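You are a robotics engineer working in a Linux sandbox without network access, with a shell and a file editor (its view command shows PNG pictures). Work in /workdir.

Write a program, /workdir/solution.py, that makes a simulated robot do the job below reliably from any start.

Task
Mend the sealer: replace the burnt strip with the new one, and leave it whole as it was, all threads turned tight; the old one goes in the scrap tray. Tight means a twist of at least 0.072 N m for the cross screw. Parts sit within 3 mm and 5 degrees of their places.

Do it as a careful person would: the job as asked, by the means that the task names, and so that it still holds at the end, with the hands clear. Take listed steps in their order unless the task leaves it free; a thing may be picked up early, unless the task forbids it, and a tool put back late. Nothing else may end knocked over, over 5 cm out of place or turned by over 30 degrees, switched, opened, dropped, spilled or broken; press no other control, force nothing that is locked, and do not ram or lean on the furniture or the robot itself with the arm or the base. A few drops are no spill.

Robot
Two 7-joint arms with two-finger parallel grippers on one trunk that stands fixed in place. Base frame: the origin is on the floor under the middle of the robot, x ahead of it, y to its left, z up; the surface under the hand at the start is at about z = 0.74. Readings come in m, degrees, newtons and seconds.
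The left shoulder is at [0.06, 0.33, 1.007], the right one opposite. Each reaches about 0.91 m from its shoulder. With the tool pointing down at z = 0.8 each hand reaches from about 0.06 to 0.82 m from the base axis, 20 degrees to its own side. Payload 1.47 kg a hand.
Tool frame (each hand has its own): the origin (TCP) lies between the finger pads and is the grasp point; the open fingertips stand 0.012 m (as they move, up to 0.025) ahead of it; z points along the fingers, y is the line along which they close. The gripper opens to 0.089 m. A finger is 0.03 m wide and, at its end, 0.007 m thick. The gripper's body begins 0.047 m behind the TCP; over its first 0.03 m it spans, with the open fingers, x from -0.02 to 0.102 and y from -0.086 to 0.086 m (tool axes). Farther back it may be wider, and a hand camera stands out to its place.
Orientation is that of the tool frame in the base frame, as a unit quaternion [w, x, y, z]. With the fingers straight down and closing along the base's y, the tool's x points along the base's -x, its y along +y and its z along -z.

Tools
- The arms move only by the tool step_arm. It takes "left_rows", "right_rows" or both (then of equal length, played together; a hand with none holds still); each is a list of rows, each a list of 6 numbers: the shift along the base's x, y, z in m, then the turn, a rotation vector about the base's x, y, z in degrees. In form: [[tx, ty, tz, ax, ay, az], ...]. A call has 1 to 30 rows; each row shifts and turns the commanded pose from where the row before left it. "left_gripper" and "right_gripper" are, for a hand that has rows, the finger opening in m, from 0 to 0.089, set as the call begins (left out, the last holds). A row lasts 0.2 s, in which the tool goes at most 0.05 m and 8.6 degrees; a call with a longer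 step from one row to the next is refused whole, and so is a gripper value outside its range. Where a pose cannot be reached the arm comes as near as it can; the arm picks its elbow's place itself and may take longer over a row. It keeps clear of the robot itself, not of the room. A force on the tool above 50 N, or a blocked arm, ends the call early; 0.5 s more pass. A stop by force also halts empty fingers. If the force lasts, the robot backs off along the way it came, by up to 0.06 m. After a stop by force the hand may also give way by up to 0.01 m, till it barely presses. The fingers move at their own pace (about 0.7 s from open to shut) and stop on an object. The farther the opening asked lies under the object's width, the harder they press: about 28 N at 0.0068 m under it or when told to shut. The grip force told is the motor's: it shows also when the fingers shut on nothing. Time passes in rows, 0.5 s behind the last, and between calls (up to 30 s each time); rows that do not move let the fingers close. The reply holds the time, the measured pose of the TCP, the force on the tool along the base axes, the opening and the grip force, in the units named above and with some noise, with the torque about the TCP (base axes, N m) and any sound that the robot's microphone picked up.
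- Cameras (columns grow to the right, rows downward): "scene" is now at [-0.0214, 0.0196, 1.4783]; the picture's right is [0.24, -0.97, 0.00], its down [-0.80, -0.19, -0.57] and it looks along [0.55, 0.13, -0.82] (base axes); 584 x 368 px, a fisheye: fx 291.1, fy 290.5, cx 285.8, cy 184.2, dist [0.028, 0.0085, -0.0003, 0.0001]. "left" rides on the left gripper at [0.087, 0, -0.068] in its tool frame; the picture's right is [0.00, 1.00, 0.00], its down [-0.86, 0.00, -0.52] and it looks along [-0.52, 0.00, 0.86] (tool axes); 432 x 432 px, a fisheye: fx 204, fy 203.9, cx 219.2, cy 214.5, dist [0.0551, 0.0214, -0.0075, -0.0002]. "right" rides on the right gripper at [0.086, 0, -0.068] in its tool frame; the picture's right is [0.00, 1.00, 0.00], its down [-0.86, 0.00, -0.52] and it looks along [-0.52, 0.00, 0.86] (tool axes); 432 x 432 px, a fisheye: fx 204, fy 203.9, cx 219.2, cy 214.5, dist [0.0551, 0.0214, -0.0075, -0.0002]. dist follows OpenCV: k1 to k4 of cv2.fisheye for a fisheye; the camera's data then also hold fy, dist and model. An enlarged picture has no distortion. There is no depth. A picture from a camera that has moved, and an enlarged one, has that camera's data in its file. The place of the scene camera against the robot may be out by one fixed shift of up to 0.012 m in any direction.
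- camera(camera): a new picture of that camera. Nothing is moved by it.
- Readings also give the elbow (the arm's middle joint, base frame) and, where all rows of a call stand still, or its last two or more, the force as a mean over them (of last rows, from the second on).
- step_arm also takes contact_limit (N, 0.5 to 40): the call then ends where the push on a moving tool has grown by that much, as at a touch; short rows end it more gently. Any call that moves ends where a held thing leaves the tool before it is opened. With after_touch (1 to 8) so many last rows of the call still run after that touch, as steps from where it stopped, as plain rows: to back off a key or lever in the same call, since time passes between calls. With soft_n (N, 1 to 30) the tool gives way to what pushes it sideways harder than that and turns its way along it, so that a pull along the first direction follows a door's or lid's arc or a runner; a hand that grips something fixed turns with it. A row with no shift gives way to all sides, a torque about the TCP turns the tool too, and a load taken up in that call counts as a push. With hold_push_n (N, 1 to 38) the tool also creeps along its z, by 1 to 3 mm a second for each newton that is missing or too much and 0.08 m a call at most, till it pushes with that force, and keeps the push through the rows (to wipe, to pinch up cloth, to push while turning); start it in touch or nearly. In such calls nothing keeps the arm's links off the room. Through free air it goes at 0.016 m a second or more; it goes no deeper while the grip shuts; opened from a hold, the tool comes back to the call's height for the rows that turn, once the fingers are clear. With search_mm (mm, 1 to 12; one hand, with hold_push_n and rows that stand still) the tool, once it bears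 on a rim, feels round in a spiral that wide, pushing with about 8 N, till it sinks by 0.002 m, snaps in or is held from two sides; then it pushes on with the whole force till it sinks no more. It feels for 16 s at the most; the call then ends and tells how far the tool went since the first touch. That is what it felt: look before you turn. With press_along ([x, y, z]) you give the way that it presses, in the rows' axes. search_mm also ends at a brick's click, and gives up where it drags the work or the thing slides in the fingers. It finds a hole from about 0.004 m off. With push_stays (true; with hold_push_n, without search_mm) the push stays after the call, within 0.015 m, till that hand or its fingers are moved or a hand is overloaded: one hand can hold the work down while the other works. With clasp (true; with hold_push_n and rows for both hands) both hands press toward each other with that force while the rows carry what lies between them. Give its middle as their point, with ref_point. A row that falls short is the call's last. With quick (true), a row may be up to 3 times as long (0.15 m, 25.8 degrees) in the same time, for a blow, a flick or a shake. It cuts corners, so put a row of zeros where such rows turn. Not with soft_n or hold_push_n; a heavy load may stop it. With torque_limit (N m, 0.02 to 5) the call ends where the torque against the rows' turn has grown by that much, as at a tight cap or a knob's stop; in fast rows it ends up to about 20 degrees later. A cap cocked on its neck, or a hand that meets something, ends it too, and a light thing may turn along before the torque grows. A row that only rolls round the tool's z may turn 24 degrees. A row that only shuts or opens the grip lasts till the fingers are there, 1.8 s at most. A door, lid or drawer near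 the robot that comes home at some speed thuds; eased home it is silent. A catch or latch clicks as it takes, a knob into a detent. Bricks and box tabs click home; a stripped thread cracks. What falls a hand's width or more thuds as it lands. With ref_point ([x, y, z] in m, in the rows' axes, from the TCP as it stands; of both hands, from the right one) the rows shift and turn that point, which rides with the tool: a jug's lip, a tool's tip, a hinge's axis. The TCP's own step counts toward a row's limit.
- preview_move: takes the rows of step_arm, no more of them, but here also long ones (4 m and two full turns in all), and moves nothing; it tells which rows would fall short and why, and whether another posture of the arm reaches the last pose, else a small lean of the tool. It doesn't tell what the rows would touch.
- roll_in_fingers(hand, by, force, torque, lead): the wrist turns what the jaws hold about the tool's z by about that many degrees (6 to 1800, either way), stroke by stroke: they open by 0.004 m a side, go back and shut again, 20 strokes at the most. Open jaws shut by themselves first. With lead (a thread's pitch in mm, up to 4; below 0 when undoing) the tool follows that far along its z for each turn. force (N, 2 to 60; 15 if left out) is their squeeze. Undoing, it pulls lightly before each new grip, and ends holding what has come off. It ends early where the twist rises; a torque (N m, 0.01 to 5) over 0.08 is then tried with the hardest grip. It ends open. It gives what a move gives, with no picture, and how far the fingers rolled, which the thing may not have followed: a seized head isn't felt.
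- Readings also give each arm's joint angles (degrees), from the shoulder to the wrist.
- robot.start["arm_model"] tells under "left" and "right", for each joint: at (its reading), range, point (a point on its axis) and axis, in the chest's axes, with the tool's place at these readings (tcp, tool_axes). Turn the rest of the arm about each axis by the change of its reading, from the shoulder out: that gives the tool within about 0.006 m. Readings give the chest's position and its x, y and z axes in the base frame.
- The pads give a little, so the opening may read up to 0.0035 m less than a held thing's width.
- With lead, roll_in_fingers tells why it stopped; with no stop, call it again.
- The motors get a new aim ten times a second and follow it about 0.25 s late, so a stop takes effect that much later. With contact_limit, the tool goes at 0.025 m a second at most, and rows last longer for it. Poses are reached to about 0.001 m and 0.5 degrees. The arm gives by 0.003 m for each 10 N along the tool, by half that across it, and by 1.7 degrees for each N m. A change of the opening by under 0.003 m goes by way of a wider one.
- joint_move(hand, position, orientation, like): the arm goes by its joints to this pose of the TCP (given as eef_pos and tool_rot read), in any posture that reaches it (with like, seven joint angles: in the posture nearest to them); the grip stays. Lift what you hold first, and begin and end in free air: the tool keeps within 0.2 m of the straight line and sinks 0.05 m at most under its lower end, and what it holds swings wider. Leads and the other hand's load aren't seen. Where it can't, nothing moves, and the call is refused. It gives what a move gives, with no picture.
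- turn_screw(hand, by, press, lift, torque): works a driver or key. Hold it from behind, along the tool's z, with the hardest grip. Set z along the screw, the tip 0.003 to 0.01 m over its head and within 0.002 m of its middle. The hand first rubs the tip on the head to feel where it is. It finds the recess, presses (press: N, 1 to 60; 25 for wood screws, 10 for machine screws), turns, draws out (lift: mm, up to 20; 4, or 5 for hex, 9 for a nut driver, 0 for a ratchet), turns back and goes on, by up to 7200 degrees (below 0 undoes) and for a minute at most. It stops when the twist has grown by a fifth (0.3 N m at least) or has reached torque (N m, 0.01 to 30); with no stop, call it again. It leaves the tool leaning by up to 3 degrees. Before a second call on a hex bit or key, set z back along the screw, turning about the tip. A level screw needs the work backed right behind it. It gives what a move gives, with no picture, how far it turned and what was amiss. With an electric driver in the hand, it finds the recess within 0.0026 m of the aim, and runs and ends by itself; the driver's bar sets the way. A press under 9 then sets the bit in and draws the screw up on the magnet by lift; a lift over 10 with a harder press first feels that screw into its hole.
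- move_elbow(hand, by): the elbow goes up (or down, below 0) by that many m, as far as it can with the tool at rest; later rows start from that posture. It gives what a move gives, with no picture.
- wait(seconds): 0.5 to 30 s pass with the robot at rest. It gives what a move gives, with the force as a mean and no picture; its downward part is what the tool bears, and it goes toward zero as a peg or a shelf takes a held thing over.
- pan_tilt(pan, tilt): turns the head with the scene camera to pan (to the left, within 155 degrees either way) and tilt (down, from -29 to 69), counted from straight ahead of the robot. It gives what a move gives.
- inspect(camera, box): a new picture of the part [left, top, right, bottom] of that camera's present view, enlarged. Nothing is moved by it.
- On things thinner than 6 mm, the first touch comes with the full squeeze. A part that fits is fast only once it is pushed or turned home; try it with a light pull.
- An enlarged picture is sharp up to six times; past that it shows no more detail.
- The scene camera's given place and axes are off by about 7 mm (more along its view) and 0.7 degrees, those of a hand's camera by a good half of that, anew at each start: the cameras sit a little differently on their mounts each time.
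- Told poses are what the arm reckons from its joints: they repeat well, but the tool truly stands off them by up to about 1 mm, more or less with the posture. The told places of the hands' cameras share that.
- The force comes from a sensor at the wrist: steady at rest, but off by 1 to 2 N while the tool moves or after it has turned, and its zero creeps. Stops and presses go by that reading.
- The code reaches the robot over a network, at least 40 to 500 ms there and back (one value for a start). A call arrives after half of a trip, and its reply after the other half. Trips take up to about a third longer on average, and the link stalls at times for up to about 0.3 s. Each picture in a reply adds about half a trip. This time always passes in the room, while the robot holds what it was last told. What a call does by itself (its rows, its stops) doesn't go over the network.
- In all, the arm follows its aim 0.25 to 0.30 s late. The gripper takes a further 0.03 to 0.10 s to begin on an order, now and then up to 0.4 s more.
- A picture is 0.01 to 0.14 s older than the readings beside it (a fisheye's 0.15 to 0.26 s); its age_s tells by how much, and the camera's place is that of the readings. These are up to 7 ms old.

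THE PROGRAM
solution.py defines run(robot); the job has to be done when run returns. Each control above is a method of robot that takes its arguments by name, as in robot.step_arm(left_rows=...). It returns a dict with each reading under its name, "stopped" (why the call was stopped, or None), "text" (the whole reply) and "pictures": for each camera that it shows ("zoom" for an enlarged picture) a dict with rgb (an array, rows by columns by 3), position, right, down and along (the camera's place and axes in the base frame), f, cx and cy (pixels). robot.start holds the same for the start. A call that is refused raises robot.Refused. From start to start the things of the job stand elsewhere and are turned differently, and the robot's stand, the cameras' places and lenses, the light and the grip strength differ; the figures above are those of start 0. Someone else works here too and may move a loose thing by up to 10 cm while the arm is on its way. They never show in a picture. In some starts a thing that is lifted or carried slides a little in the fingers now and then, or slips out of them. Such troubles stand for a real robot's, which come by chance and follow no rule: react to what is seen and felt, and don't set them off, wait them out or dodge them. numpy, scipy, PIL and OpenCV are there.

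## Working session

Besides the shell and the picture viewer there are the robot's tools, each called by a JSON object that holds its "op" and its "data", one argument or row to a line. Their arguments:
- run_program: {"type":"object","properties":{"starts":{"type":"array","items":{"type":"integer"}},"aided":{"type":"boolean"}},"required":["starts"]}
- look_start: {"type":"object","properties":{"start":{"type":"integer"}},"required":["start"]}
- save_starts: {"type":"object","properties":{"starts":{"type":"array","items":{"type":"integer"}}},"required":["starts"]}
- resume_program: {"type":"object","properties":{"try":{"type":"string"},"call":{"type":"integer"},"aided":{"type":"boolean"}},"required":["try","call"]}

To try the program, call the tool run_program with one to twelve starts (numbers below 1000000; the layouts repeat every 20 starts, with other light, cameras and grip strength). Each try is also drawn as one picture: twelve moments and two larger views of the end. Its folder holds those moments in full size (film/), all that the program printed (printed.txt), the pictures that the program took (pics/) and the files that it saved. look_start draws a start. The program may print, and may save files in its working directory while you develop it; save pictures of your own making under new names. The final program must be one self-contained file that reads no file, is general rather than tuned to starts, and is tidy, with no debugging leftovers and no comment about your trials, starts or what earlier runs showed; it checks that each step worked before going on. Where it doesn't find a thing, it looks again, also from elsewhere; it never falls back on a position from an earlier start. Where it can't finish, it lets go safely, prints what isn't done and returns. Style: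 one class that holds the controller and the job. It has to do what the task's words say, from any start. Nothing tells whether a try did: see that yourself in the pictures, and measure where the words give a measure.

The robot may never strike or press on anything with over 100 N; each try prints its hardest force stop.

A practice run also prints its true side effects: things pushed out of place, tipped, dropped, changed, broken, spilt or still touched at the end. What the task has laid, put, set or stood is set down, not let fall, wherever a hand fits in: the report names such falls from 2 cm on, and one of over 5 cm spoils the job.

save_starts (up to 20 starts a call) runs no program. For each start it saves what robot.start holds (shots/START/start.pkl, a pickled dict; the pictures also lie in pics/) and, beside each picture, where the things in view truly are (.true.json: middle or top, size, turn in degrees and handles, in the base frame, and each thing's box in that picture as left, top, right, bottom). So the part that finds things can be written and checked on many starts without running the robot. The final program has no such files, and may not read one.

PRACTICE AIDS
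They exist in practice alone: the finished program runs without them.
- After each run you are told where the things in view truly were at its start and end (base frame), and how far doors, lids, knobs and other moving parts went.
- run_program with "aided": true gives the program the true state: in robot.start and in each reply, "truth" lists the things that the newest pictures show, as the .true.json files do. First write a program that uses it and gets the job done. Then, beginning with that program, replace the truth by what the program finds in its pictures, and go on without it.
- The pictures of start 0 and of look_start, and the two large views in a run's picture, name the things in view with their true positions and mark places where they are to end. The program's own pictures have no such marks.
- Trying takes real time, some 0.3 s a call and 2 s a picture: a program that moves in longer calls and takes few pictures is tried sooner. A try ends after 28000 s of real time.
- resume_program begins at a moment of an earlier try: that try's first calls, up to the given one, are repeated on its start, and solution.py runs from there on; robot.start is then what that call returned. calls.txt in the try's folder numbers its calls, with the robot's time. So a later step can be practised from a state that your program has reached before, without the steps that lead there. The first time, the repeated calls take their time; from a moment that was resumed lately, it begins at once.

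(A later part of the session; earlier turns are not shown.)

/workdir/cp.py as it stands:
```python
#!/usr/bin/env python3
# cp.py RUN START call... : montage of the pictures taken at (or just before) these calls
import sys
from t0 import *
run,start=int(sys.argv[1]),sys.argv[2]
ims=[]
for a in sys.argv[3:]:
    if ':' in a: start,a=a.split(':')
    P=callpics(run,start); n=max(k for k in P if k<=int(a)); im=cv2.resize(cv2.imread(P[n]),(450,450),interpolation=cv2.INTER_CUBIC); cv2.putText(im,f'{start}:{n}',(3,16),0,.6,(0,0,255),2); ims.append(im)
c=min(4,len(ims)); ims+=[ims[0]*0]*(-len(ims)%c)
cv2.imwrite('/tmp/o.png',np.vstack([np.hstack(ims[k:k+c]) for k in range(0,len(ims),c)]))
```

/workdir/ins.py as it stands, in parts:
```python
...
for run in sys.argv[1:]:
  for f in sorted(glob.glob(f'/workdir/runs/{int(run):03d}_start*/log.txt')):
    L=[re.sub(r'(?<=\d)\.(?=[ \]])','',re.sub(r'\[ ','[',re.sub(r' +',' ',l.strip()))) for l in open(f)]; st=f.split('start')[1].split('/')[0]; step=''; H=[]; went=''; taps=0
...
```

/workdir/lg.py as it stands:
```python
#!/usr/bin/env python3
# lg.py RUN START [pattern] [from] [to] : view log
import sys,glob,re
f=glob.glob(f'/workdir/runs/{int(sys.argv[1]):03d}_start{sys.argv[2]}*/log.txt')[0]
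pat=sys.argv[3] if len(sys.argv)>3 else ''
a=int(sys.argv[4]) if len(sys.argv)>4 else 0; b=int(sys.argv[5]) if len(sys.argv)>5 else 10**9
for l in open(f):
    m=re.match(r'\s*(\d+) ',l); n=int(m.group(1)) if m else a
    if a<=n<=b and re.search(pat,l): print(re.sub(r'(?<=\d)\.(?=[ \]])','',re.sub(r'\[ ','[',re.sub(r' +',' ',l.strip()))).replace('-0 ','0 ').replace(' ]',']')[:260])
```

View /tmp/o.png

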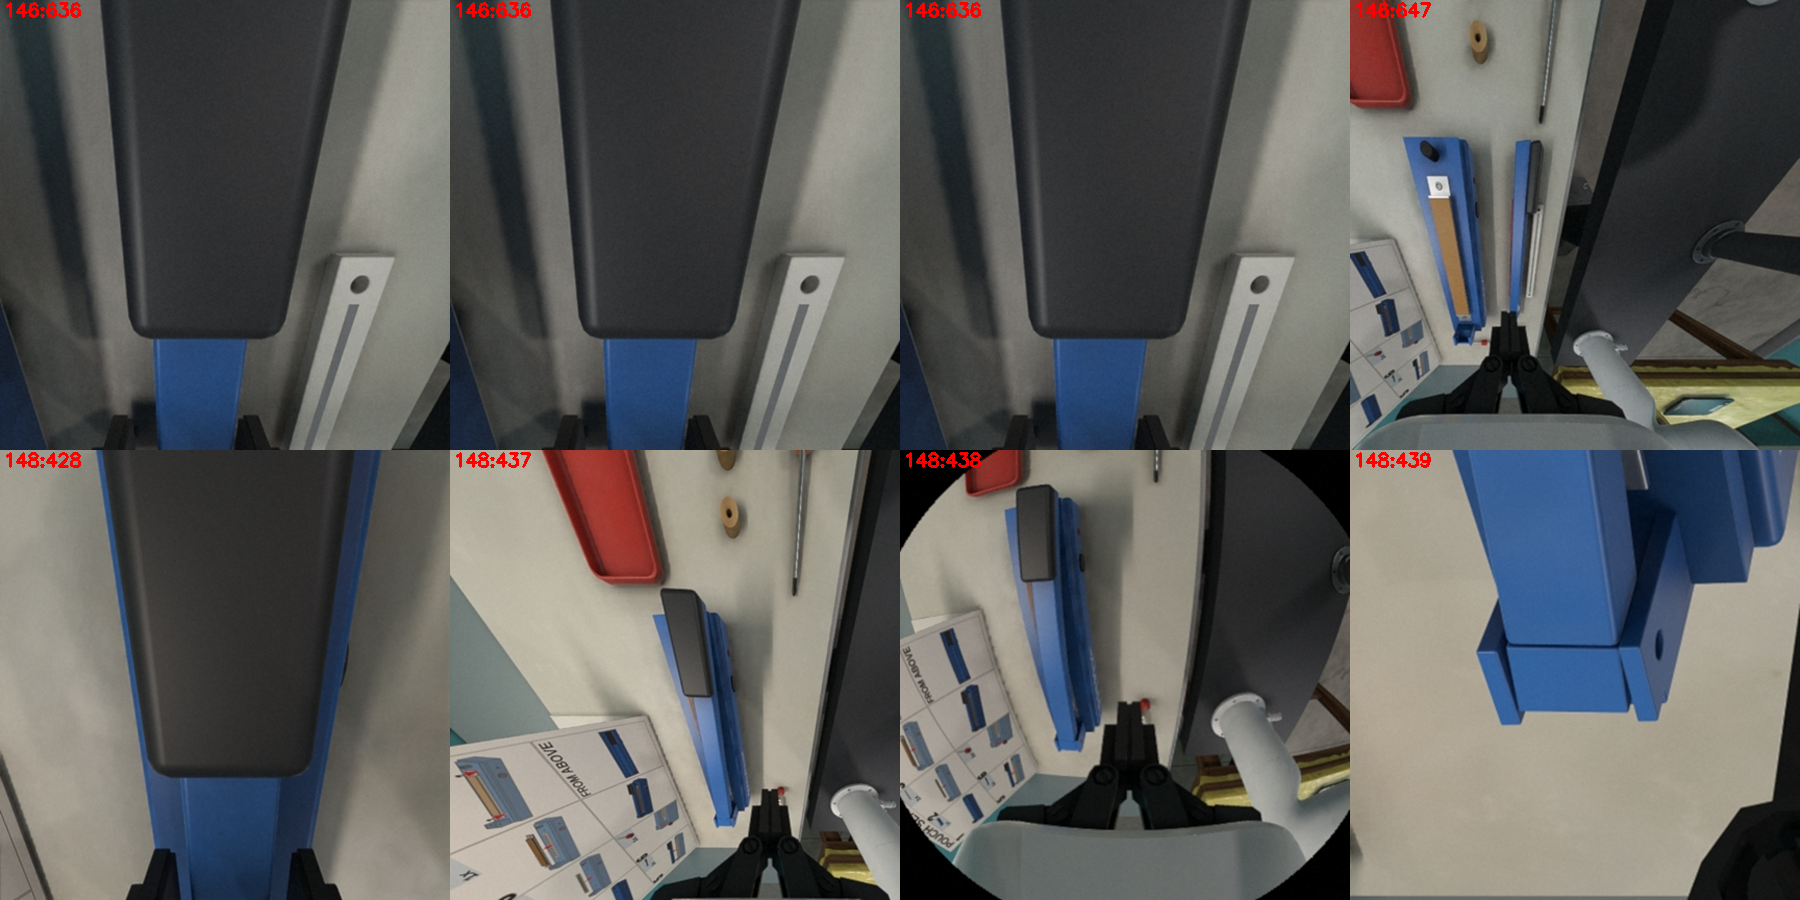

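```bash
cd /workdir && ./lg.py 035 148 '.' 51 82 | cut -c1-230; ./lg.py 035 148 '.' 408 436 | cut -c1-230; ./cp.py 35 148 62 70 71 72 73 74 75 76
```

```text
/workdir/runs/035_start148
51 62 fit22 new strip 0.83 moved [0.1 -0.02 0 0 0 0.05] at [-130.47 269.94 -54 0 0 179.94]
51 62 SPOT new strip left [-130.47 269.94 -54 0 0 179.94]
51 62 truth new strip [-129 271 -50] yaw -90.0 tilt 0 z [-54 -46]
51 62 STEP 1 T pin real 131
52 74 step_ l 13 [361.8 280.8 928.8] [0.2 -0.1 0] F [-0.2, -0.1, 0.1] w 50.2
53 75 step_ l 1 [361.8 281.1 928.9] [0.1 -0.1 0] F [-0.1, 0.3, 0.0] w 33.8
55 76 fit23 pin 0.71 moved [-0.65 0.52 0 0 0 0.2] at [-19.98 152.65 32 0 0 -89.8]
56 80 step_ l 12 [363.4 282.2 883] [0.2 -0.1 0] F [0.2, -0.1, -0.3] w 33.8
58 81 fit24 pin 0.74 moved [0.07 -0.12 0 0 0 -0.4] at [-20.1 152.58 32 0 0 -90.2]
59 82 step_ l 1 [363.2 282 883.8] [0.1 -0.1 0] F [0.1, -0.1, -0.1] w 33.8
60 85 step_ l 13 [363 282.7 864.6] [0.2 -0.1 0] F [0.0, 0.2, 0.0] w 33.8
62 86 fit25 pin 0.76 moved [0.05 -0.11 0 0 0 -0.26] at [-20.21 152.54 32 0 0 -90.46]
63 87 step_ l 1 [363.1 282.6 864.7] [0.1 -0.1 -0.5] F [-0.1, 0.2, 0.0] w 33.8
64 88 step_ l 1 [363.1 282.6 864.8] [0.1 -0.1 -0.5] F [-0.1, 0.3, 0.1] w 17.9
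65 90 step_ l 3 [352.8 282.4 864.6] [0.1 -0.1 -0.5] F [0.2, 0.0, -0.1] w 17.9
66 93 step_ l 1 [348.9 282.7 864.7] [0.1 -0.1 -0.5] F [0.3, -0.2, 0.0] w 17.9
67 95 SLIP pin real [-33.83 153.42 61.37 0.27 -0.09 -90.39]
67 95 step_ l 3 [349.4 282.7 894.1] [0.1 -0.3 -0.3] F [0.0, -0.1, -0.2] w 0.0 stopped in row 3 (left hand): the held thing left the tool; the commanded pose is now the measured one
67 95 TROUBLE the pin slipped out of the fingers
68 98 step_ l 13 [367.4 282.5 992.2] [0.1 0.1 90] F [3.4, -2.5, 0.2] w 0.0
70 99 fit26 pin 0.25 moved [12.68 -2.92 0 0 0 0.7] at [-23.23 139.88 32 0 0 -89.77]
71 99 fit27 pin 0.00 moved [-0.13 -2.62 0 0 0 -3.25] at [-22.62 275.13 -53 0 0 -93.25]
73 99 fit28 pin 0.34 moved [-1.87 -6.23 0 0 0 5.08] at [-55.13 177.23 -53 0 0 -174.92]
74 99 fit29 pin 0.42 moved [3.15 -1.25 0 0 0 -6.24] at [-52.8 149.79 9 0 0 -178.06]
75 99 fit30 pin 0.42 moved [0.09 -3.77 0 0 0 -0.19] at [-53.01 153.56 9 0 0 -178.25]
76 99 fit31 pin 0.09 moved [1.58 3.31 0 0 0 3.64] at [-57.16 193.91 -53 0 0 7.73]
77 99 fit32 pin 0.08 moved [-2.19 -0.33 0 0 0 2.26] at [-53.21 166.82 9 0 0 -1.83]
78 99 fit33 pin 0.29 moved [-10.51 -7.22 -9.37 8.15 -0.01 0.01] at [-27.34 163.11 22.63 6.37 -6.44 -90.29]
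79 99 fit34 pin 0.00 moved [0.08 0.78 -0.04 -0.06 0 -0.18] at [-19.22 274.92 -53.04 -0.04 0.05 -90.18]
80 99 fit35 pin 0.36 moved [-3.62 3.36 15.78 -7.66 0.12 9.11] at [-53.62 168.7 -40.22 0.17 11.45 -170.52]
81 99 fit36 pin 0.32 moved [0.43 -3.7 6.96 0.14 0.07 2.14] at [-54.89 175.49 -49.04 0.11 -0.2 -169.68]
82 99 fit37 pin 0.09 moved [-3.9 -4.12 15.25 -0.64 0.02 0.04] at [-62.35 187.37 -40.75 -0.64 -0.01 4.13]
82 99 SPOT pin left False
82 99 truth hinge pin [-28 151 31] yaw 102.0 tilt 92 z [20 43]
/workdir/runs/035_start148
408 451 fit261 pin 0.29 moved [14.28 3.47 16.5 -9.35 0.2 -6.52] at [58.9 -441.19 -39.5 -7.1 7.95 -100.37]
408 451 SPOT pin right False
408 451 truth hinge pin [-28 151 31] yaw 102.0 tilt 92 z [20 43]
408 451 TROUBLE the pin is nowhere to be seen
408 451 FAILED T pin the pin is nowhere to be seen
408 451 truth sealer arm [-3 -3 37] yaw -88.0 tilt 0 z [16 59]
408 451 truth hinge pin [-28 151 31] yaw 102.0 tilt 92 z [20 43]
408 451 truth strip cover [-4 0 6] yaw -88.0 tilt 0 z [0 12]
408 451 truth new strip [-129 271 -50] yaw -90.0 tilt 0 z [-54 -46]
408 451 truth cross screwdriver [-139 -299 -47] yaw 90.0 tilt 0 z [-62 -31]
408 451 STEP 2 lift off the arm real 1103
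409 461 step_ r 13 [329.1 -499.4 1050] [0.3 0.1 -89.8] F [-0.6, 0.2, 0.2] w 50.2
410 465 step_ l 14 [402.1 108.3 945.8] [0 -0.4 89.8] F [3.5, -2.6, 0.2] w 0.0
411 466 step_ l 1 [402.1 108.6 945.7] [-0.1 -0.3 89.8] F [3.5, -2.6, 0.2] w 42.2
416 467 fit262 arm 0.91 moved [-3.99 -1.63 0 0 0 2.22] at [-3.99 -1.63 0 0 0 2.22]
417 472 step_ l 12 [398.3 107.4 900.1] [0.1 -0.3 92.4] F [0.1, -0.1, -0.2] w 41.4
421 473 fit263 arm 0.88 moved [0.05 0.07 0 0 0 0.02] at [-3.94 -1.57 0 0 0 2.24]
422 474 step_ l 1 [398.3 107.5 900.1] [0 -0.4 92.4] F [0.0, -0.1, 0.1] w 41.4
423 480 step_ l 25 [398 107.7 862.3] [0.1 -0.3 92.4] F [0.1, 0.0, 0.1] w 41.4 [70, -4, -36, 140, -4, 44, -51]
426 481 fit264 arm 0.91 moved [-0.17 0.18 0 0 0 -0.03] at [-4.12 -1.39 0 0 0 2.21]
427 482 step_ l 1 [398 107.6 862.6] [0 -0.4 92.4] F [0.1, -0.1, 0.0] w 41.4
428 483 step_ l 1 [398.2 107.9 862.6] [-0.4 -0.1 92.3] F [0.8, -0.8, -0.1] w 25.8
429 485 step_ l 8 [398.1 108.6 892.6] [-0.3 -0.4 92.3] F [1.3, 2.4, -5.2] w 25.8
430 486 step_ l 1 [397.8 109.6 898.8] [-0.1 -0.5 92.3] F [1.4, 3.2, -7.4] w 25.8
431 488 step_ l 4 [299.1 101.8 901] [0.4 -2 89.5] F [6.4, 9.0, -3.7] w 31.5
432 489 SLIP arm real [-103.71 -11.2 38.22 0.33 -0.49 -0.21]
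432 489 step_ l 15 [296.9 97.7 900.7] [-0.3 -0.5 89.8] F [-0.3, 0.0, -0.2] w 0.0 [72, -25, -26, 150, -14, 53, -34] stopped in row 2 (left hand): the held thing left the tool; the commanded pose is now the measured one
432 489 TROUBLE the arm slipped out of the fingers
433 490 step_ l 4 [296.8 118.7 992.8] [-0.3 0.1 89.9] F [0.0, 0.2, 0.1] w 0.0
435 491 fit265 arm 0.59 moved [-16.83 1.41 0 0 0 -3.15] at [-20.99 -0.63 0 0 0 -0.94]
```

View /tmp/o.png

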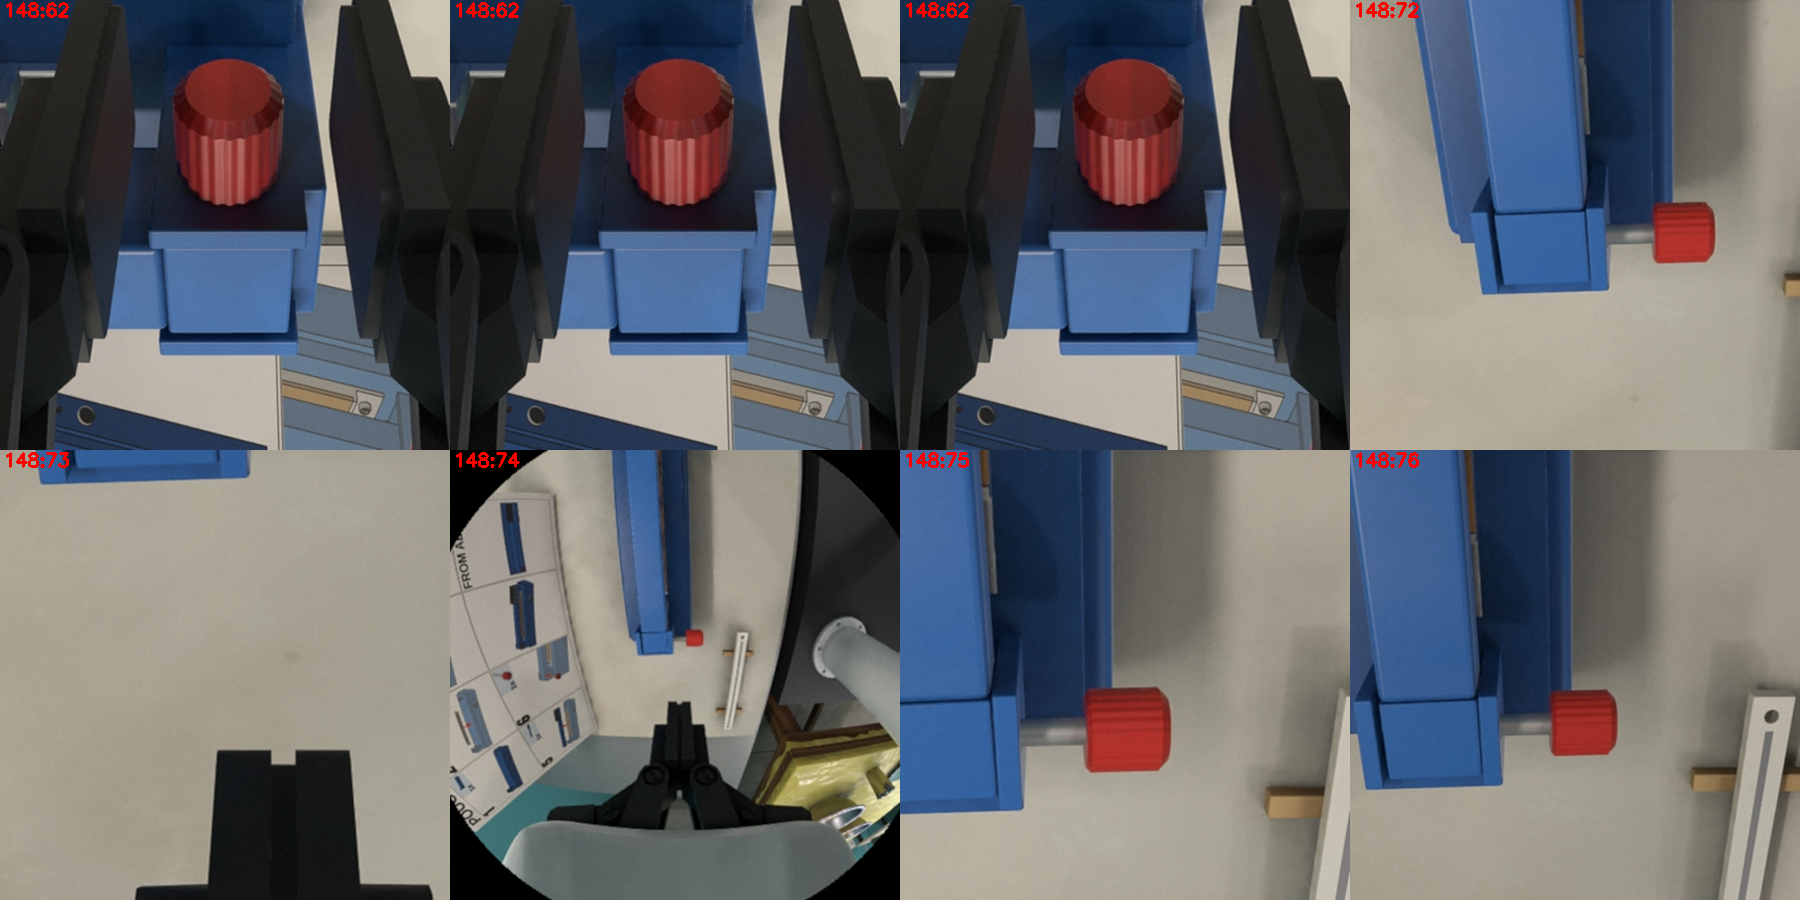

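```bash
cd /workdir && ./lg.py 035 147 'step_|joint|ROLL|UPSET|TROUB' 316 334 | cut -c1-260; echo; ./lg.py 035 149 'step_|DRAG|SPOT|truth|SLIP|TROUB' 250 380 | cut -c1-200 | head -60
```

```text
316 473 step_ l 8 [294.9 110.2 816.3] [-0.1 -0.1 89.8] F [-0.4, 0.0, -3.2] w 26.0
316 473 ROLL arm left [0 0 -1]
317 474 step_ l 2 [295.2 109.9 836] [-0.1 -0.1 89.9] F [0.0, 0.0, -3.2] w 26.0
318 477 step_ l 13 [421.1 -0.2 969.6] [0 0.5 -180] F [0.1, 0.0, -2.9] w 26.0
322 480 step_ r 1 [329.7 -499.6 1049.3] [0.1 0.1 -90] F [0.3, 0.0, -0.5] w 63.2
323 485 step_ r 18 [373.6 -115.9 952.3] [0.2 -127 126.6] F [0.5, 0.0, -0.6] w 63.2 [50, 5, -56, 152, 86, 96, -65]
324 490 step_ r 25 [373 -16 952.9] [-0.5 -127.3 126.9] F [-0.1, 0.2, -0.2] w 63.2 [58, 5, -45, 151, 104, 87, -64]
325 492 step_ r 1 [373 -16.3 952.2] [-0.2 -126.9 127] F [0.2, 0.2, -0.2] w 26.8
326 494 step_ l 1 [421.1 -0.1 971.9] [-0.2 -0.4 179.8] F [-0.1, 0.1, -0.4] w 55.6
327 496 step_ l 7 [421.2 -0.3 1070.2] [-0.2 -0.2 179.8] F [0.1, 0.4, -0.3] w 55.6
328 501 step_ l 17 [329.4 499.7 1049.9] [-0.3 0.3 90] F [0.4, 0.3, -0.1] w 55.6 [16, -41, -35, 131, -22, 85, -99]
329 505 step_ r 13 [373.4 -16.1 952.9] [-0.5 -0.4 -179.9] F [-0.1, 0.2, -0.2] w 26.8
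329 505 UPSET arm 2
330 509 step_ r 8 [373.7 -16.3 1065.2] [-0.4 -0.4 -179.9] F [-0.3, 0.2, -3.0] w 26.8
331 517 step_ r 26 [298 139.4 1078] [125.2 124.5 -30.1] F [-0.2, -0.2, -3.1] w 26.8 [108, 96, -69, 94, 87, -95, 76] the right forearm leant on something, up to 60 N | stops so far: 1 | stopped in row 25 (right hand): the arm was blocked; the commanded pose is 
331 517 TROUBLE the right arm stopped (stopped in row 25 (right hand): the arm was blocked; the commanded pose is now the measured one)
332 519 step_ r 8 [297.9 139.6 1108.1] [125.2 124.5 -30.1] F [0.0, 0.1, -3.0] w 26.8 stops so far: 1
332 519 ROLL arm right [1 0 0]
333 525 step_ r 23 [370.9 3.9 976.3] [7.9 7.6 -179.4] F [0.0, 0.3, -3.1] w 26.8 [95, 66, -103, 95, -110, -95, 176] right hand out of reach, approached as far as the arm can: row 23 (row 23: joint 6, 7 at its end (1 is at the shoulder); short by 0.008 m and 7.0
333 525 TROUBLE the right arm fell short of its aim
334 526 step_ r 8 [370.3 1.6 986] [8.6 8.2 -178.8] F [-0.1, 0.1, -3.0] w 26.8 right hand out of reach, approached as far as the arm can: row 4 (row 4: joint 6, 7 at its end (1 is at the shoulder); short by 0.005 m and 0.0 degrees) | stops so far: 1
334 526 ROLL arm right [1 0 0]

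250 325 step_ l 13 [313.4 131.9 864.3] [0 0.5 1.3] F [0.1, 0.1, -0.1] w 18.0
251 329 SLIP pin induced [-74.08 152.58 31.4 0 0 -88.74]
251 329 step_ l 1 [309.1 131.8 864.2] [0 0.5 1.3] F [0.2, 0.0, 0.0] w 0.0
251 329 TROUBLE the pin slipped out of the fingers
252 330 step_ l 1 [309.1 131.8 864.3] [0 0.5 1.3] F [0.2, 0.1, 0.1] w 11.9
253 333 step_ l 13 [309.5 131.6 914.4] [0 0.2 1.1] F [-0.2, 0.0, -0.1] w 11.9
254 334 step_ r 1 [329.8 -500.2 1049.7] [-0.3 0.1 -90] F [0.0, 0.0, 0.1] w 50.0
255 337 step_ l 13 [326.3 131.5 992.5] [0.3 -0.3 89.9] F [-0.5, 0.4, 0.3] w 11.9
265 339 SPOT pin left False
265 339 truth hinge pin [-82 152 -31] yaw -81.0 tilt 180 z [-62 -0]
266 351 step_ l 13 [330.2 499.6 1050.3] [0.1 -0.1 89.9] F [-0.5, 0.1, 0.5] w 11.9
271 367 step_ r 8 [511.1 -400.5 992.1] [-0.1 0.1 -90] F [-0.1, -0.3, 0.1] w 50.0
280 368 SPOT pin right False
280 368 truth hinge pin [-82 152 -31] yaw -81.0 tilt 180 z [-62 -0]
281 376 step_ r 2 [457.7 -399.7 992.1] [0.1 -0.1 -90] F [-0.4, 0.0, -0.1] w 50.0
290 377 SPOT pin right False
290 377 truth hinge pin [-82 152 -31] yaw -81.0 tilt 180 z [-62 -0]
291 386 step_ r 2 [510.4 -400.4 992.4] [-0.1 0.1 -89.8] F [0.2, -0.3, -0.1] w 50.0
300 387 SPOT pin right False
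300 387 truth hinge pin [-82 152 -31] yaw -81.0 tilt 180 z [-62 -0]
301 396 step_ r 8 [329.3 -500.2 1049.4] [0.1 -0.1 -90] F [0.1, -0.3, -0.1] w 50.0
302 398 step_ l 8 [300.1 279.7 992] [0.1 -0.3 90] F [-0.1, 0.5, 0.8] w 11.9
308 399 SPOT pin left False
308 399 truth hinge pin [-82 152 -31] yaw -81.0 tilt 180 z [-62 -0]
309 408 step_ l 7 [300.3 78.7 992.4] [0.1 -0.1 90] F [-0.5, 0.4, 0.2] w 11.9
319 409 SPOT pin left False
319 409 truth hinge pin [-82 152 -31] yaw -81.0 tilt 180 z [-62 -0]
320 422 step_ l 15 [331 499.7 1050.7] [-0.3 0.1 90] F [-0.5, 0.1, 0.4] w 11.9 [26, -46, -40, 130, -27, 88, -93]
321 426 step_ r 13 [299.5 -120.3 992.1] [-0.1 -0.1 -90] F [0.0, 0.0, -0.5] w 50.0
330 427 SPOT pin right False
330 427 truth hinge pin [-82 152 -31] yaw -81.0 tilt 180 z [-62 -0]
331 438 step_ r 7 [299.5 -320.9 992.3] [0.1 0.1 -90] F [0.2, 0.2, -0.1] w 50.0
340 440 SPOT pin right False
340 440 truth hinge pin [-82 152 -31] yaw -81.0 tilt 180 z [-62 -0]
341 450 step_ r 7 [329.3 -500.6 1049.8] [0.1 0.1 -90] F [-0.2, -0.2, 0.0] w 50.0
342 452 step_ l 10 [510.8 279.9 993.1] [0.1 0 90] F [-0.5, 0.5, 0.7] w 11.9
353 454 SPOT pin left [-27.9 142.46 9 0 0 175.66]
353 454 truth hinge pin [-82 152 -31] yaw -81.0 tilt 180 z [-62 -0]
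353 454 DRAG pin left [0 32 0] from [-27.9 142.46 9 0 0 175.66] pressing
354 464 step_ l 1 [510.4 279.1 992.4] [-0.1 0 90] F [-0.5, 0.4, 0.5] w 0.0
355 467 step_ l 13 [366.2 119.3 896.2] [0.2 -0.2 0.2] F [-0.4, -0.2, -0.1] w 0.0
356 469 step_ l 4 [365.8 119.5 875.9] [0.2 -0.2 0.5] F [0.1, 0.1, 0.0] w 0.0
357 474 step_ l 22 [366.3 119.6 845.5] [0.2 -0.2 -0.2] F [0.0, -0.1, -0.1] w 0.0 [66, -8, -32, 147, -7, 40, -140]
358 478 step_ l 16 [366.6 151.4 837.8] [0 -0.2 -0.1] F [0.6, -0.3, 3.0] w 0.0 [63, -11, -34, 151, -10, 39, -142]
359 480 step_ l 8 [366 151.4 865.4] [0.1 -0.2 -0.2] F [0.0, 0.1, -0.1] w 0.0
360 481 step_ l 3 [365.8 151.6 895.5] [0.1 -0.2 -0.2] F [0.1, 0.0, 0.1] w 0.0
361 484 step_ l 13 [365.8 151.5 990.3] [-0.5 0.1 90] F [-0.1, 0.4, 0.4] w 0.0
371 486 SPOT pin left False
371 486 truth hinge pin [-82 152 -31] yaw -81.0 tilt 180 z [-62 -0]
372 498 step_ l 12 [330.1 499.6 1049] [-0.4 0.1 90.2] F [-0.1, 0.2, 0.4] w 0.0
377 516 step_ r 8 [510.4 -400.6 993.3] [-0.1 0 -90] F [0.0, -0.6, 0.5] w 50.0
```

```bash
cd /workdir && ./lg.py 035 151 'SPOT|truth|SLIP|TROUB|RELEA|DRAG|ROLL' 341 805 | cut -c1-160 | head -70; ./lg.py 035 141 'step_|DRAG|SPOT|truth' 255 276 | cut -c1-200; ./lg.py 035 142 'step_|joint|TROUB|DRIVER|fit' 480 540 | cut -c1-200 | tail -48
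```

```text
362 670 RELEASED arm [-0.66 12.54 -0.77 0 -0.01 -0.11]
362 670 truth sealer arm [-103 0 -46] yaw -90.0 tilt 176 z [-78 -13]
395 681 SPOT arm left False
395 681 truth sealer arm [-103 0 -46] yaw -90.0 tilt 176 z [-78 -13]
432 760 SPOT arm left [-106.7 -5.23 -77 0 0 179.69]
432 760 truth sealer arm [-103 0 -46] yaw -90.0 tilt 176 z [-78 -13]
447 835 SPOT arm left [-105.91 -0.84 -77 0 0 0.13]
447 835 truth sealer arm [-103 0 -46] yaw -90.0 tilt 176 z [-78 -13]
497 880 SPOT arm left False
497 880 truth sealer arm [-103 0 -46] yaw -90.0 tilt 176 z [-78 -13]
538 953 SPOT arm left False
538 953 truth sealer arm [-103 0 -46] yaw -90.0 tilt 176 z [-78 -13]
572 1010 SPOT arm left [-104.2 -1.45 -77 0 0 0.88]
572 1010 truth sealer arm [-103 0 -46] yaw -90.0 tilt 176 z [-78 -13]
600 1108 TROUBLE something is in the way of the arm
608 1123 TROUBLE something is in the way of the arm
647 1158 SPOT arm left [-147.89 18.21 -8.06 -0.16 -179.91 5.5]
647 1158 truth sealer arm [-145 13 -46] yaw -90.0 tilt 176 z [-78 -13]
647 1158 RELEASED arm [-2.89 28.19 68.94 -0.16 -179.91 5.5]
647 1158 truth sealer arm [-145 13 -46] yaw -90.0 tilt 176 z [-78 -13]
647 1158 TROUBLE the arm is not where it was let go
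647 1158 truth sealer arm [-145 13 -46] yaw -90.0 tilt 176 z [-78 -13]
647 1158 truth hinge pin [-5 275 -53] yaw -90.0 tilt 90 z [-65 -41]
647 1158 truth strip cover [2 1 6] yaw -90.0 tilt 0 z [0 12]
647 1158 truth new strip [-128 279 -50] yaw -90.0 tilt 0 z [-54 -46]
647 1158 truth cross screwdriver [-138 -299 -47] yaw 90.0 tilt 0 z [-62 -31]
668 1214 SLIP new strip real [-129.15 278.31 -35.5 0 -0.16 -0.35]
668 1214 TROUBLE the new strip slipped out of the fingers
676 1222 SPOT new strip left [-130.78 278.24 -54 0 0 -0.17]
676 1222 truth new strip [-129 279 -50] yaw -90.0 tilt 0 z [-54 -46]
699 1262 SLIP new strip induced [-40.68 85.5 56.1 -0.08 0.16 0.14]
699 1262 TROUBLE the new strip slipped out of the fingers
725 1269 SPOT new strip left False
725 1269 truth new strip [-51 112 -58] yaw -90.0 tilt 0 z [-62 -54]
755 1319 SPOT new strip left False
755 1319 truth new strip [-51 112 -58] yaw -90.0 tilt 0 z [-62 -54]
784 1366 SPOT new strip left False
784 1366 truth new strip [-51 112 -58] yaw -90.0 tilt 0 z [-62 -54]
255 329 SPOT right holder right [-60.1 -259.94 -46 0 0 -160.92]
255 329 DRAG pin left [30 0 0] from [-18.97 276.86 -53 0 0 -90.32] pressing
256 335 step_ r 11 [330.8 -499.1 1049.9] [0.1 0.1 -90.2] F [1.8, 0.7, -0.4] w 49.9
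257 336 step_ l 1 [330 500 1049] [0.1 -0.3 90] F [0.1, 0.2, 0.0] w 0.0
258 339 step_ l 10 [385.1 357.4 824.1] [0.4 -0.1 90] F [-0.4, -0.2, 0.3] w 0.0
259 340 step_ l 2 [385.1 357.5 814.3] [0.1 -0.4 90] F [-0.2, 0.2, -0.2] w 0.0
260 344 step_ l 22 [385.4 356.8 794.3] [0.1 -0.4 90] F [0.3, -0.1, 0.2] w 0.0 [58, -15, -67, 157, -27, 32, -75] stopped in row 15 (left hand): TOUCH;
261 347 step_ l 15 [415.2 357.1 784.8] [0.1 -0.3 90] F [0.1, -0.1, -0.1] w 0.0 [79, 1, -83, 152, 2, 27, -96]
262 350 step_ l 8 [415.4 357.7 815] [0 -0.4 90] F [0.1, 0.0, -0.3] w 0.0
263 356 step_ l 30 [415.1 357.2 961.9] [-0.4 0.1 90.2] F [0.2, 0.3, -0.1] w 0.0 [51, -34, -48, 138, -26, 68, -72]
264 358 step_ l 6 [415.2 357.1 990.7] [-0.4 0.1 90] F [-0.2, 0.0, 0.2] w 0.0
276 359 SPOT pin left [-19.44 274.57 -45.74 -6.11 4.87 -87.48] askew
276 359 truth hinge pin [-6 275 -53] yaw -90.0 tilt 90 z [-63 -43]
276 359 DRAGGED pin [0 -2 7] 3
486 818 step_ r 7 [538.2 -126.5 996.2] [35 -35.1 84.9] F [-0.1, 0.7, 1.7] w 57.8
487 821 step_ r 7 [468.4 -250.6 950.6] [-0.1 -0.3 89.8] F [0.1, 0.4, 0.5] w 57.8
488 827 step_ r 26 [330.2 -499.8 1048.5] [-0.1 0.1 -89.8] F [0.2, 0.3, 0.2] w 57.8 [35, -52, -44, 130, -33, 92, -87]
489 828 step_ l 1 [539.6 -18.7 953.9] [0.2 -68.9 -166.2] F [-0.1, 0.1, -1.0] w 33.1
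490 832 step_ l 15 [533.7 38.4 957] [0.1 -0.3 90.2] F [-0.2, 0.6, -0.3] w 33.1 [42, 17, -12, 97, 4, 66, -61]
491 835 step_ l 23 [533.9 38.2 909.7] [0.1 -0.1 90.2] F [-0.1, 0.2, 0.4] w 33.1 [44, 20, -14, 101, 5, 59, -62] stopped in row 14 (left hand): TOUCH;
492 837 step_ l 4 [533.6 38.6 959.8] [0 -0.1 90.2] F [-0.3, -0.1, -0.8] w 33.1
496 838 fit210 driver H 0.83 moved [2.31 -0.37 0.32 1.97 0 -0.31] at [80.73 10.74 140.93 -67.47 -68.22 69.83]
496 838 DRIVER True tip [-4.3 5.6 157.2] lean [-0.3 2] w 33.1
497 842 step_ l 2 [533.4 38.6 979.7] [0 -0.1 90.2] F [0.0, 0.1, -0.9] w 33.1
498 844 step_ l 6 [461.8 -87.2 1006.9] [-0.1 0 90.2] F [-0.1, 0.0, -1.4] w 33.1
499 848 step_ l 1 [449.6 -108.5 1012.2] [-0.4 0.1 90.2] F [0.1, 0.0, 0.3] w 33.4
499 848 TROUBLE the left arm fell short of its aim
500 849 step_ r 1 [330 -500.4 1049.8] [-0.1 0.1 -90] F [0.2, 0.1, 0.0] w 57.8
501 851 step_ l 6 [537.5 35.3 973.5] [0.3 0.3 90] F [-0.1, 0.0, -0.1] w 33.4
502 853 step_ l 4 [538.3 35.6 954.1] [0.1 0.1 90.2] F [-0.2, -0.2, 0.2] w 33.4
503 855 step_ l 23 [538.8 36.2 931.2] [0.3 0.1 90] F [-0.6, 0.8, 1.3] w 33.4 [43, 20, -14, 98, 5, 63, -62] stopped in row 8 (left hand): TOUCH;
504 857 step_ l 4 [538.2 35.8 981.4] [0.1 0.1 90.2] F [0.1, -0.2, -0.1] w 33.4
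508 858 fit211 driver H 0.38 moved [-0.38 0.03 -0.38 -0.08 0 -0.9] at [84.77 8.22 140.08 -66.8 -68.3 69.18]
508 858 fit212 driver H 0.69 moved [0.22 9.73 -0.53 0.53 0.18 21.85] at [84.55 8.91 130.39 -82.5 -55.9 86.05]
508 858 DRIVER False tip [-4.5 6.3 179.2] lean [-0.3 2] w 33.4
509 864 step_ l 2 [538.6 35.8 976] [-0.3 -0.3 90.6] F [-0.2, 0.0, -0.1] w 33.4
510 867 step_ l 23 [538.9 35.8 931.2] [-0.3 -0.3 90.5] F [0.0, 0.2, 0.0] w 33.4 [42, 20, -13, 98, 4, 62, -61] stopped in row 13 (left hand): TOUCH;
511 869 step_ l 4 [538.4 35.1 981] [-0.1 -0.3 90.2] F [-0.1, 0.0, 0.0] w 33.4
515 870 fit213 driver H 0.39 moved [-0.3 0.02 -0.34 -0.14 0 -0.93] at [85.45 7.77 140.4 -67.12 -68.73 68.9]
515 870 fit214 driver H 0.75 moved [0.41 10.03 -0.56 0.5 0.18 22.1] at [85.38 8.57 130.4 -83.06 -56.08 85.92]
515 870 DRIVER False tip [52.5 7.1 178.3] lean [21.3 2.3] w 33.4
516 880 step_ r 26 [468.3 -250.3 950.8] [-0.3 -0.4 89.8] F [-0.6, -0.2, 0.2] w 57.8 [14, -10, -3, 130, -1, 59, 102]
517 882 step_ l 3 [539.1 35.7 1013.7] [-0.1 -0.3 90.2] F [-0.1, -0.2, -0.8] w 33.4
518 886 step_ l 14 [555.5 1.8 1014.6] [29.7 61.7 157.1] F [0.3, -0.2, -1.0] w 33.1
519 889 step_ l 11 [556 2 962.7] [29.7 61.6 157.2] F [0.2, 0.2, -0.7] w 33.1
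523 890 fit215 driver H 0.82 moved [0.68 0.09 -0.38 -0.96 0 -0.61] at [86.43 -50.43 124.72 0.11 -69.69 165.13]
524 894 step_ r 1 [468 -250.4 950.7] [-0.3 -0.3 90] F [-0.3, 0.1, 0.0] w 65.7
525 896 step_ r 7 [537.5 -130.7 993.8] [35.5 -35.8 84.4] F [0.0, 0.6, 1.6] w 65.7
526 902 step_ r 26 [537.3 -58.4 923.3] [35.6 -36 84.2] F [0.4, -0.2, 0.1] w 65.7 [19, 12, -4, 119, 61, 53, 66]
527 904 step_ r 1 [536.9 -58.4 923.1] [35.5 -36 84.5] F [-1.1, -0.4, 0.0] w 28.1
528 905 step_ l 1 [555.4 1.4 963.4] [29.9 61.5 157] F [0.0, 0.0, -0.1] w 63.5
529 908 step_ l 7 [592.6 65.3 1031.1] [30.1 61.5 157.1] F [-0.2, -0.2, 0.0] w 63.5
530 910 step_ r 7 [467.9 -250.2 950] [-0.3 0 89.8] F [0.3, -0.3, -2.4] w 28.1
531 912 step_ r 5 [467.9 -250.1 968.1] [-0.3 0 89.8] F [0.0, 0.1, -0.8] w 28.1
532 913 step_ r 4 [467.8 -250.1 949.2] [-0.1 0.1 89.8] F [-0.1, 0.1, -0.6] w 28.1
536 914 fit216 driver H 0.49 moved [0.47 -3.96 -6.33 -9.69 -0.05 0.17] at [14.12 -237.62 113.41 0.04 14.9 -179.38]
536 914 fit217 driver H 0.62 moved [-0.35 3.56 0.7 -18.22 0.27 -0.51] at [14.9 -245.12 120.47 -0.56 -28.11 177.11]
536 914 TROUBLE the driver has shifted in the fingers
537 920 step_ l 1 [592.5 65.1 1031.5] [30.1 61.5 157] F [-0.3, 0.1, -0.1] w 75.6
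538 923 step_ l 13 [611.4 96.1 1065.5] [29.9 61.5 157] F [0.0, 0.1, -0.1] w 75.6
539 925 step_ r 5 [467.8 -250 968.4] [-0.3 0 89.8] F [-0.4, 0.0, -1.0] w 28.1
540 931 step_ r 26 [343.3 -309.8 824.6] [-2.9 -3.3 -89.5] F [-0.1, 0.2, -0.9] w 28.1 [36, -26, -33, 164, -27, 41, -64]
```

```bash
cd /workdir && ls runs | sed 's/_start.*//' | sort | uniq -c | tail -22 | tr '\n' ' '; echo; for f in runs/0[23]*/log.txt; do grep -a -B3 -H "TROUBLE.*slipped out" $f | grep -a "left the tool" | sed 's/runs\///; s/\/log.txt//; s/F \[[^]]*\]//; s/the held thing.*//' | cut -c1-140; done | head -50
```

```text
      1 014      12 015       1 016       8 017       1 018       1 019       2 020       4 021       3 022       1 023       1 024       1 025       1 026       1 027       1 028       8 029       4 030       4 031       8 032       8 033      12 034      12 035 
029_start113- 146    187    step_ l 1 [321.7 349.2 820. ] [ 0.   0.1 90.1]  w 0.0  stopped in row 1 (left hand): 
029_start113- 789   1793    step_ l 15 [ 377.   328.6 1088.3] [ 0.  -0.1 89.8]  w 0.0 [82, -60, -44, 122, -39, 105, -46] heard: thud | stopp
031_start100-  84    125    step_ l 1 [403.    9.5 893.7] [ 0.1  0.4 90. ]  w 0.0  stopped in row 1 (left hand): 
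031_start100-1268   3244    step_ l 13 [ 357.   126.5 1065.9] [ 0.5 -0.  89.6]  w 0.0  heard: thud | stopped in row 7 (left hand): 
031_start115- 296    557    step_ l 11 [ 440.5  330.7 1010.8] [-0.3 -0.3 90.1]  w 0.0  heard: thud | stopped in row 9 (left hand): 
033_start104- 360    782    step_ r 26 [ 270.2 -277.2  833.1] [  -3.1   -2.9 -101.2]  w 0.0 [27, -42, -14, 175, -16, 50, -50] stopped in row
034_start123- 629   1415    step_ r 16 [ 342.3 -321.7  798.5] [  0.9   1.5 -89.8]  w 0.0 [35, -20, -39, 165, -20, 32, -75] stopped in row 9 
034_start125- 318    621    step_ l 6 [ 416.3 -117.6 1001.6] [ 0. -0. 90.]  w 0.0  stopped in row 6 (left hand): 
034_start126- 642   1675    step_ l 14 [412.7 365.  971.8] [ 0.1 -0.3 25.2]  w 0.0  stopped in row 14 (left hand): 
035_start148-  67     95    step_ l 3 [349.4 282.7 894.1] [ 0.1 -0.3 -0.3]  w 0.0  stopped in row 3 (left hand): 
035_start148- 432    489    step_ l 15 [296.9  97.7 900.7] [-0.3 -0.5 89.8]  w 0.0 [72, -25, -26, 150, -14, 53, -34] stopped in row 2 (left 
035_start148- 626    709    step_ l 15 [296.   96.7 882.9] [ 0.  -0.3 90.4]  w 0.0 [45, -20, 0, 152, 0, 48, -44] heard: thud | stopped in ro
```

```bash
cd /workdir; ./lg.py 035 140 'step_|DRAG|SPOT|truth' 223 300 | cut -c1-160 | head -24; ./lg.py 035 142 'step_' 498 499 | cut -c1-400
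```

```text
223 354 SPOT right holder right [-59.78 -259.95 -46 0 0 -119.99]
223 354 DRAG arm left [-30 0 0] from [-106.05 0.05 -77 0 0 -0.06] pressing
224 361 step_ r 10 [330.3 -501 1049.6] [0.1 0.1 -90] F [4.6, 4.0, -2.4] w 49.9
225 362 step_ l 1 [330.6 499.8 1050.8] [-0.1 0 89.8] F [0.0, 0.3, 0.0] w 0.0
226 367 step_ l 19 [295.6 9.5 824.1] [0.1 -0.1 89.9] F [0.1, 0.1, 0.0] w 0.0 [55, 1, -1, 143, 0, 37, -36]
227 372 step_ l 22 [295.9 9.8 803.4] [0 0 89.9] F [-0.4, 0.5, 0.2] w 0.0 [54, 4, -1, 144, 0, 33, -36] stopped in row 17 (left hand): TOUCH;
228 376 step_ l 15 [265.1 8.8 795] [0 0 89.9] F [-1.3, -0.6, 1.8] w 0.0 [56, 2, 1, 147, 0, 30, -33]
229 378 step_ l 8 [265.8 9.5 825.2] [0 0.1 89.9] F [0.3, -0.1, -0.5] w 0.0
230 380 step_ l 6 [282.1 10.4 991.9] [0 0.1 90] F [0.4, -0.3, -0.6] w 0.0
254 382 SPOT arm left False
254 382 truth sealer arm [-119 -3 -41] yaw -90.0 tilt 36 z [-68 -14]
255 415 step_ l 17 [329.4 501.4 1049.7] [0 0.1 89.9] F [0.9, -0.3, -0.7] w 0.0 [34, -51, -44, 130, -32, 92, -88]
260 430 step_ l 16 [298.9 33.7 992.1] [0.1 -0.1 89.9] F [0.4, 0.5, 0.0] w 0.0 [54, -18, -2, 131, -1, 67, -38]
300 432 SPOT arm left [-122.34 83.39 8.2 -173.72 0.48 9.12] askew
300 432 truth sealer arm [-119 -3 -41] yaw -90.0 tilt 36 z [-68 -14]
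300 432 DRAGGED arm [-16 83 85] 179
498 844 step_ l 6 [461.8 -87.2 1006.9] [-0.1 0 90.2] F [-0.1, 0.0, -1.4] w 33.1
499 848 step_ l 1 [449.6 -108.5 1012.2] [-0.4 0.1 90.2] F [0.1, 0.0, 0.3] w 33.4
```

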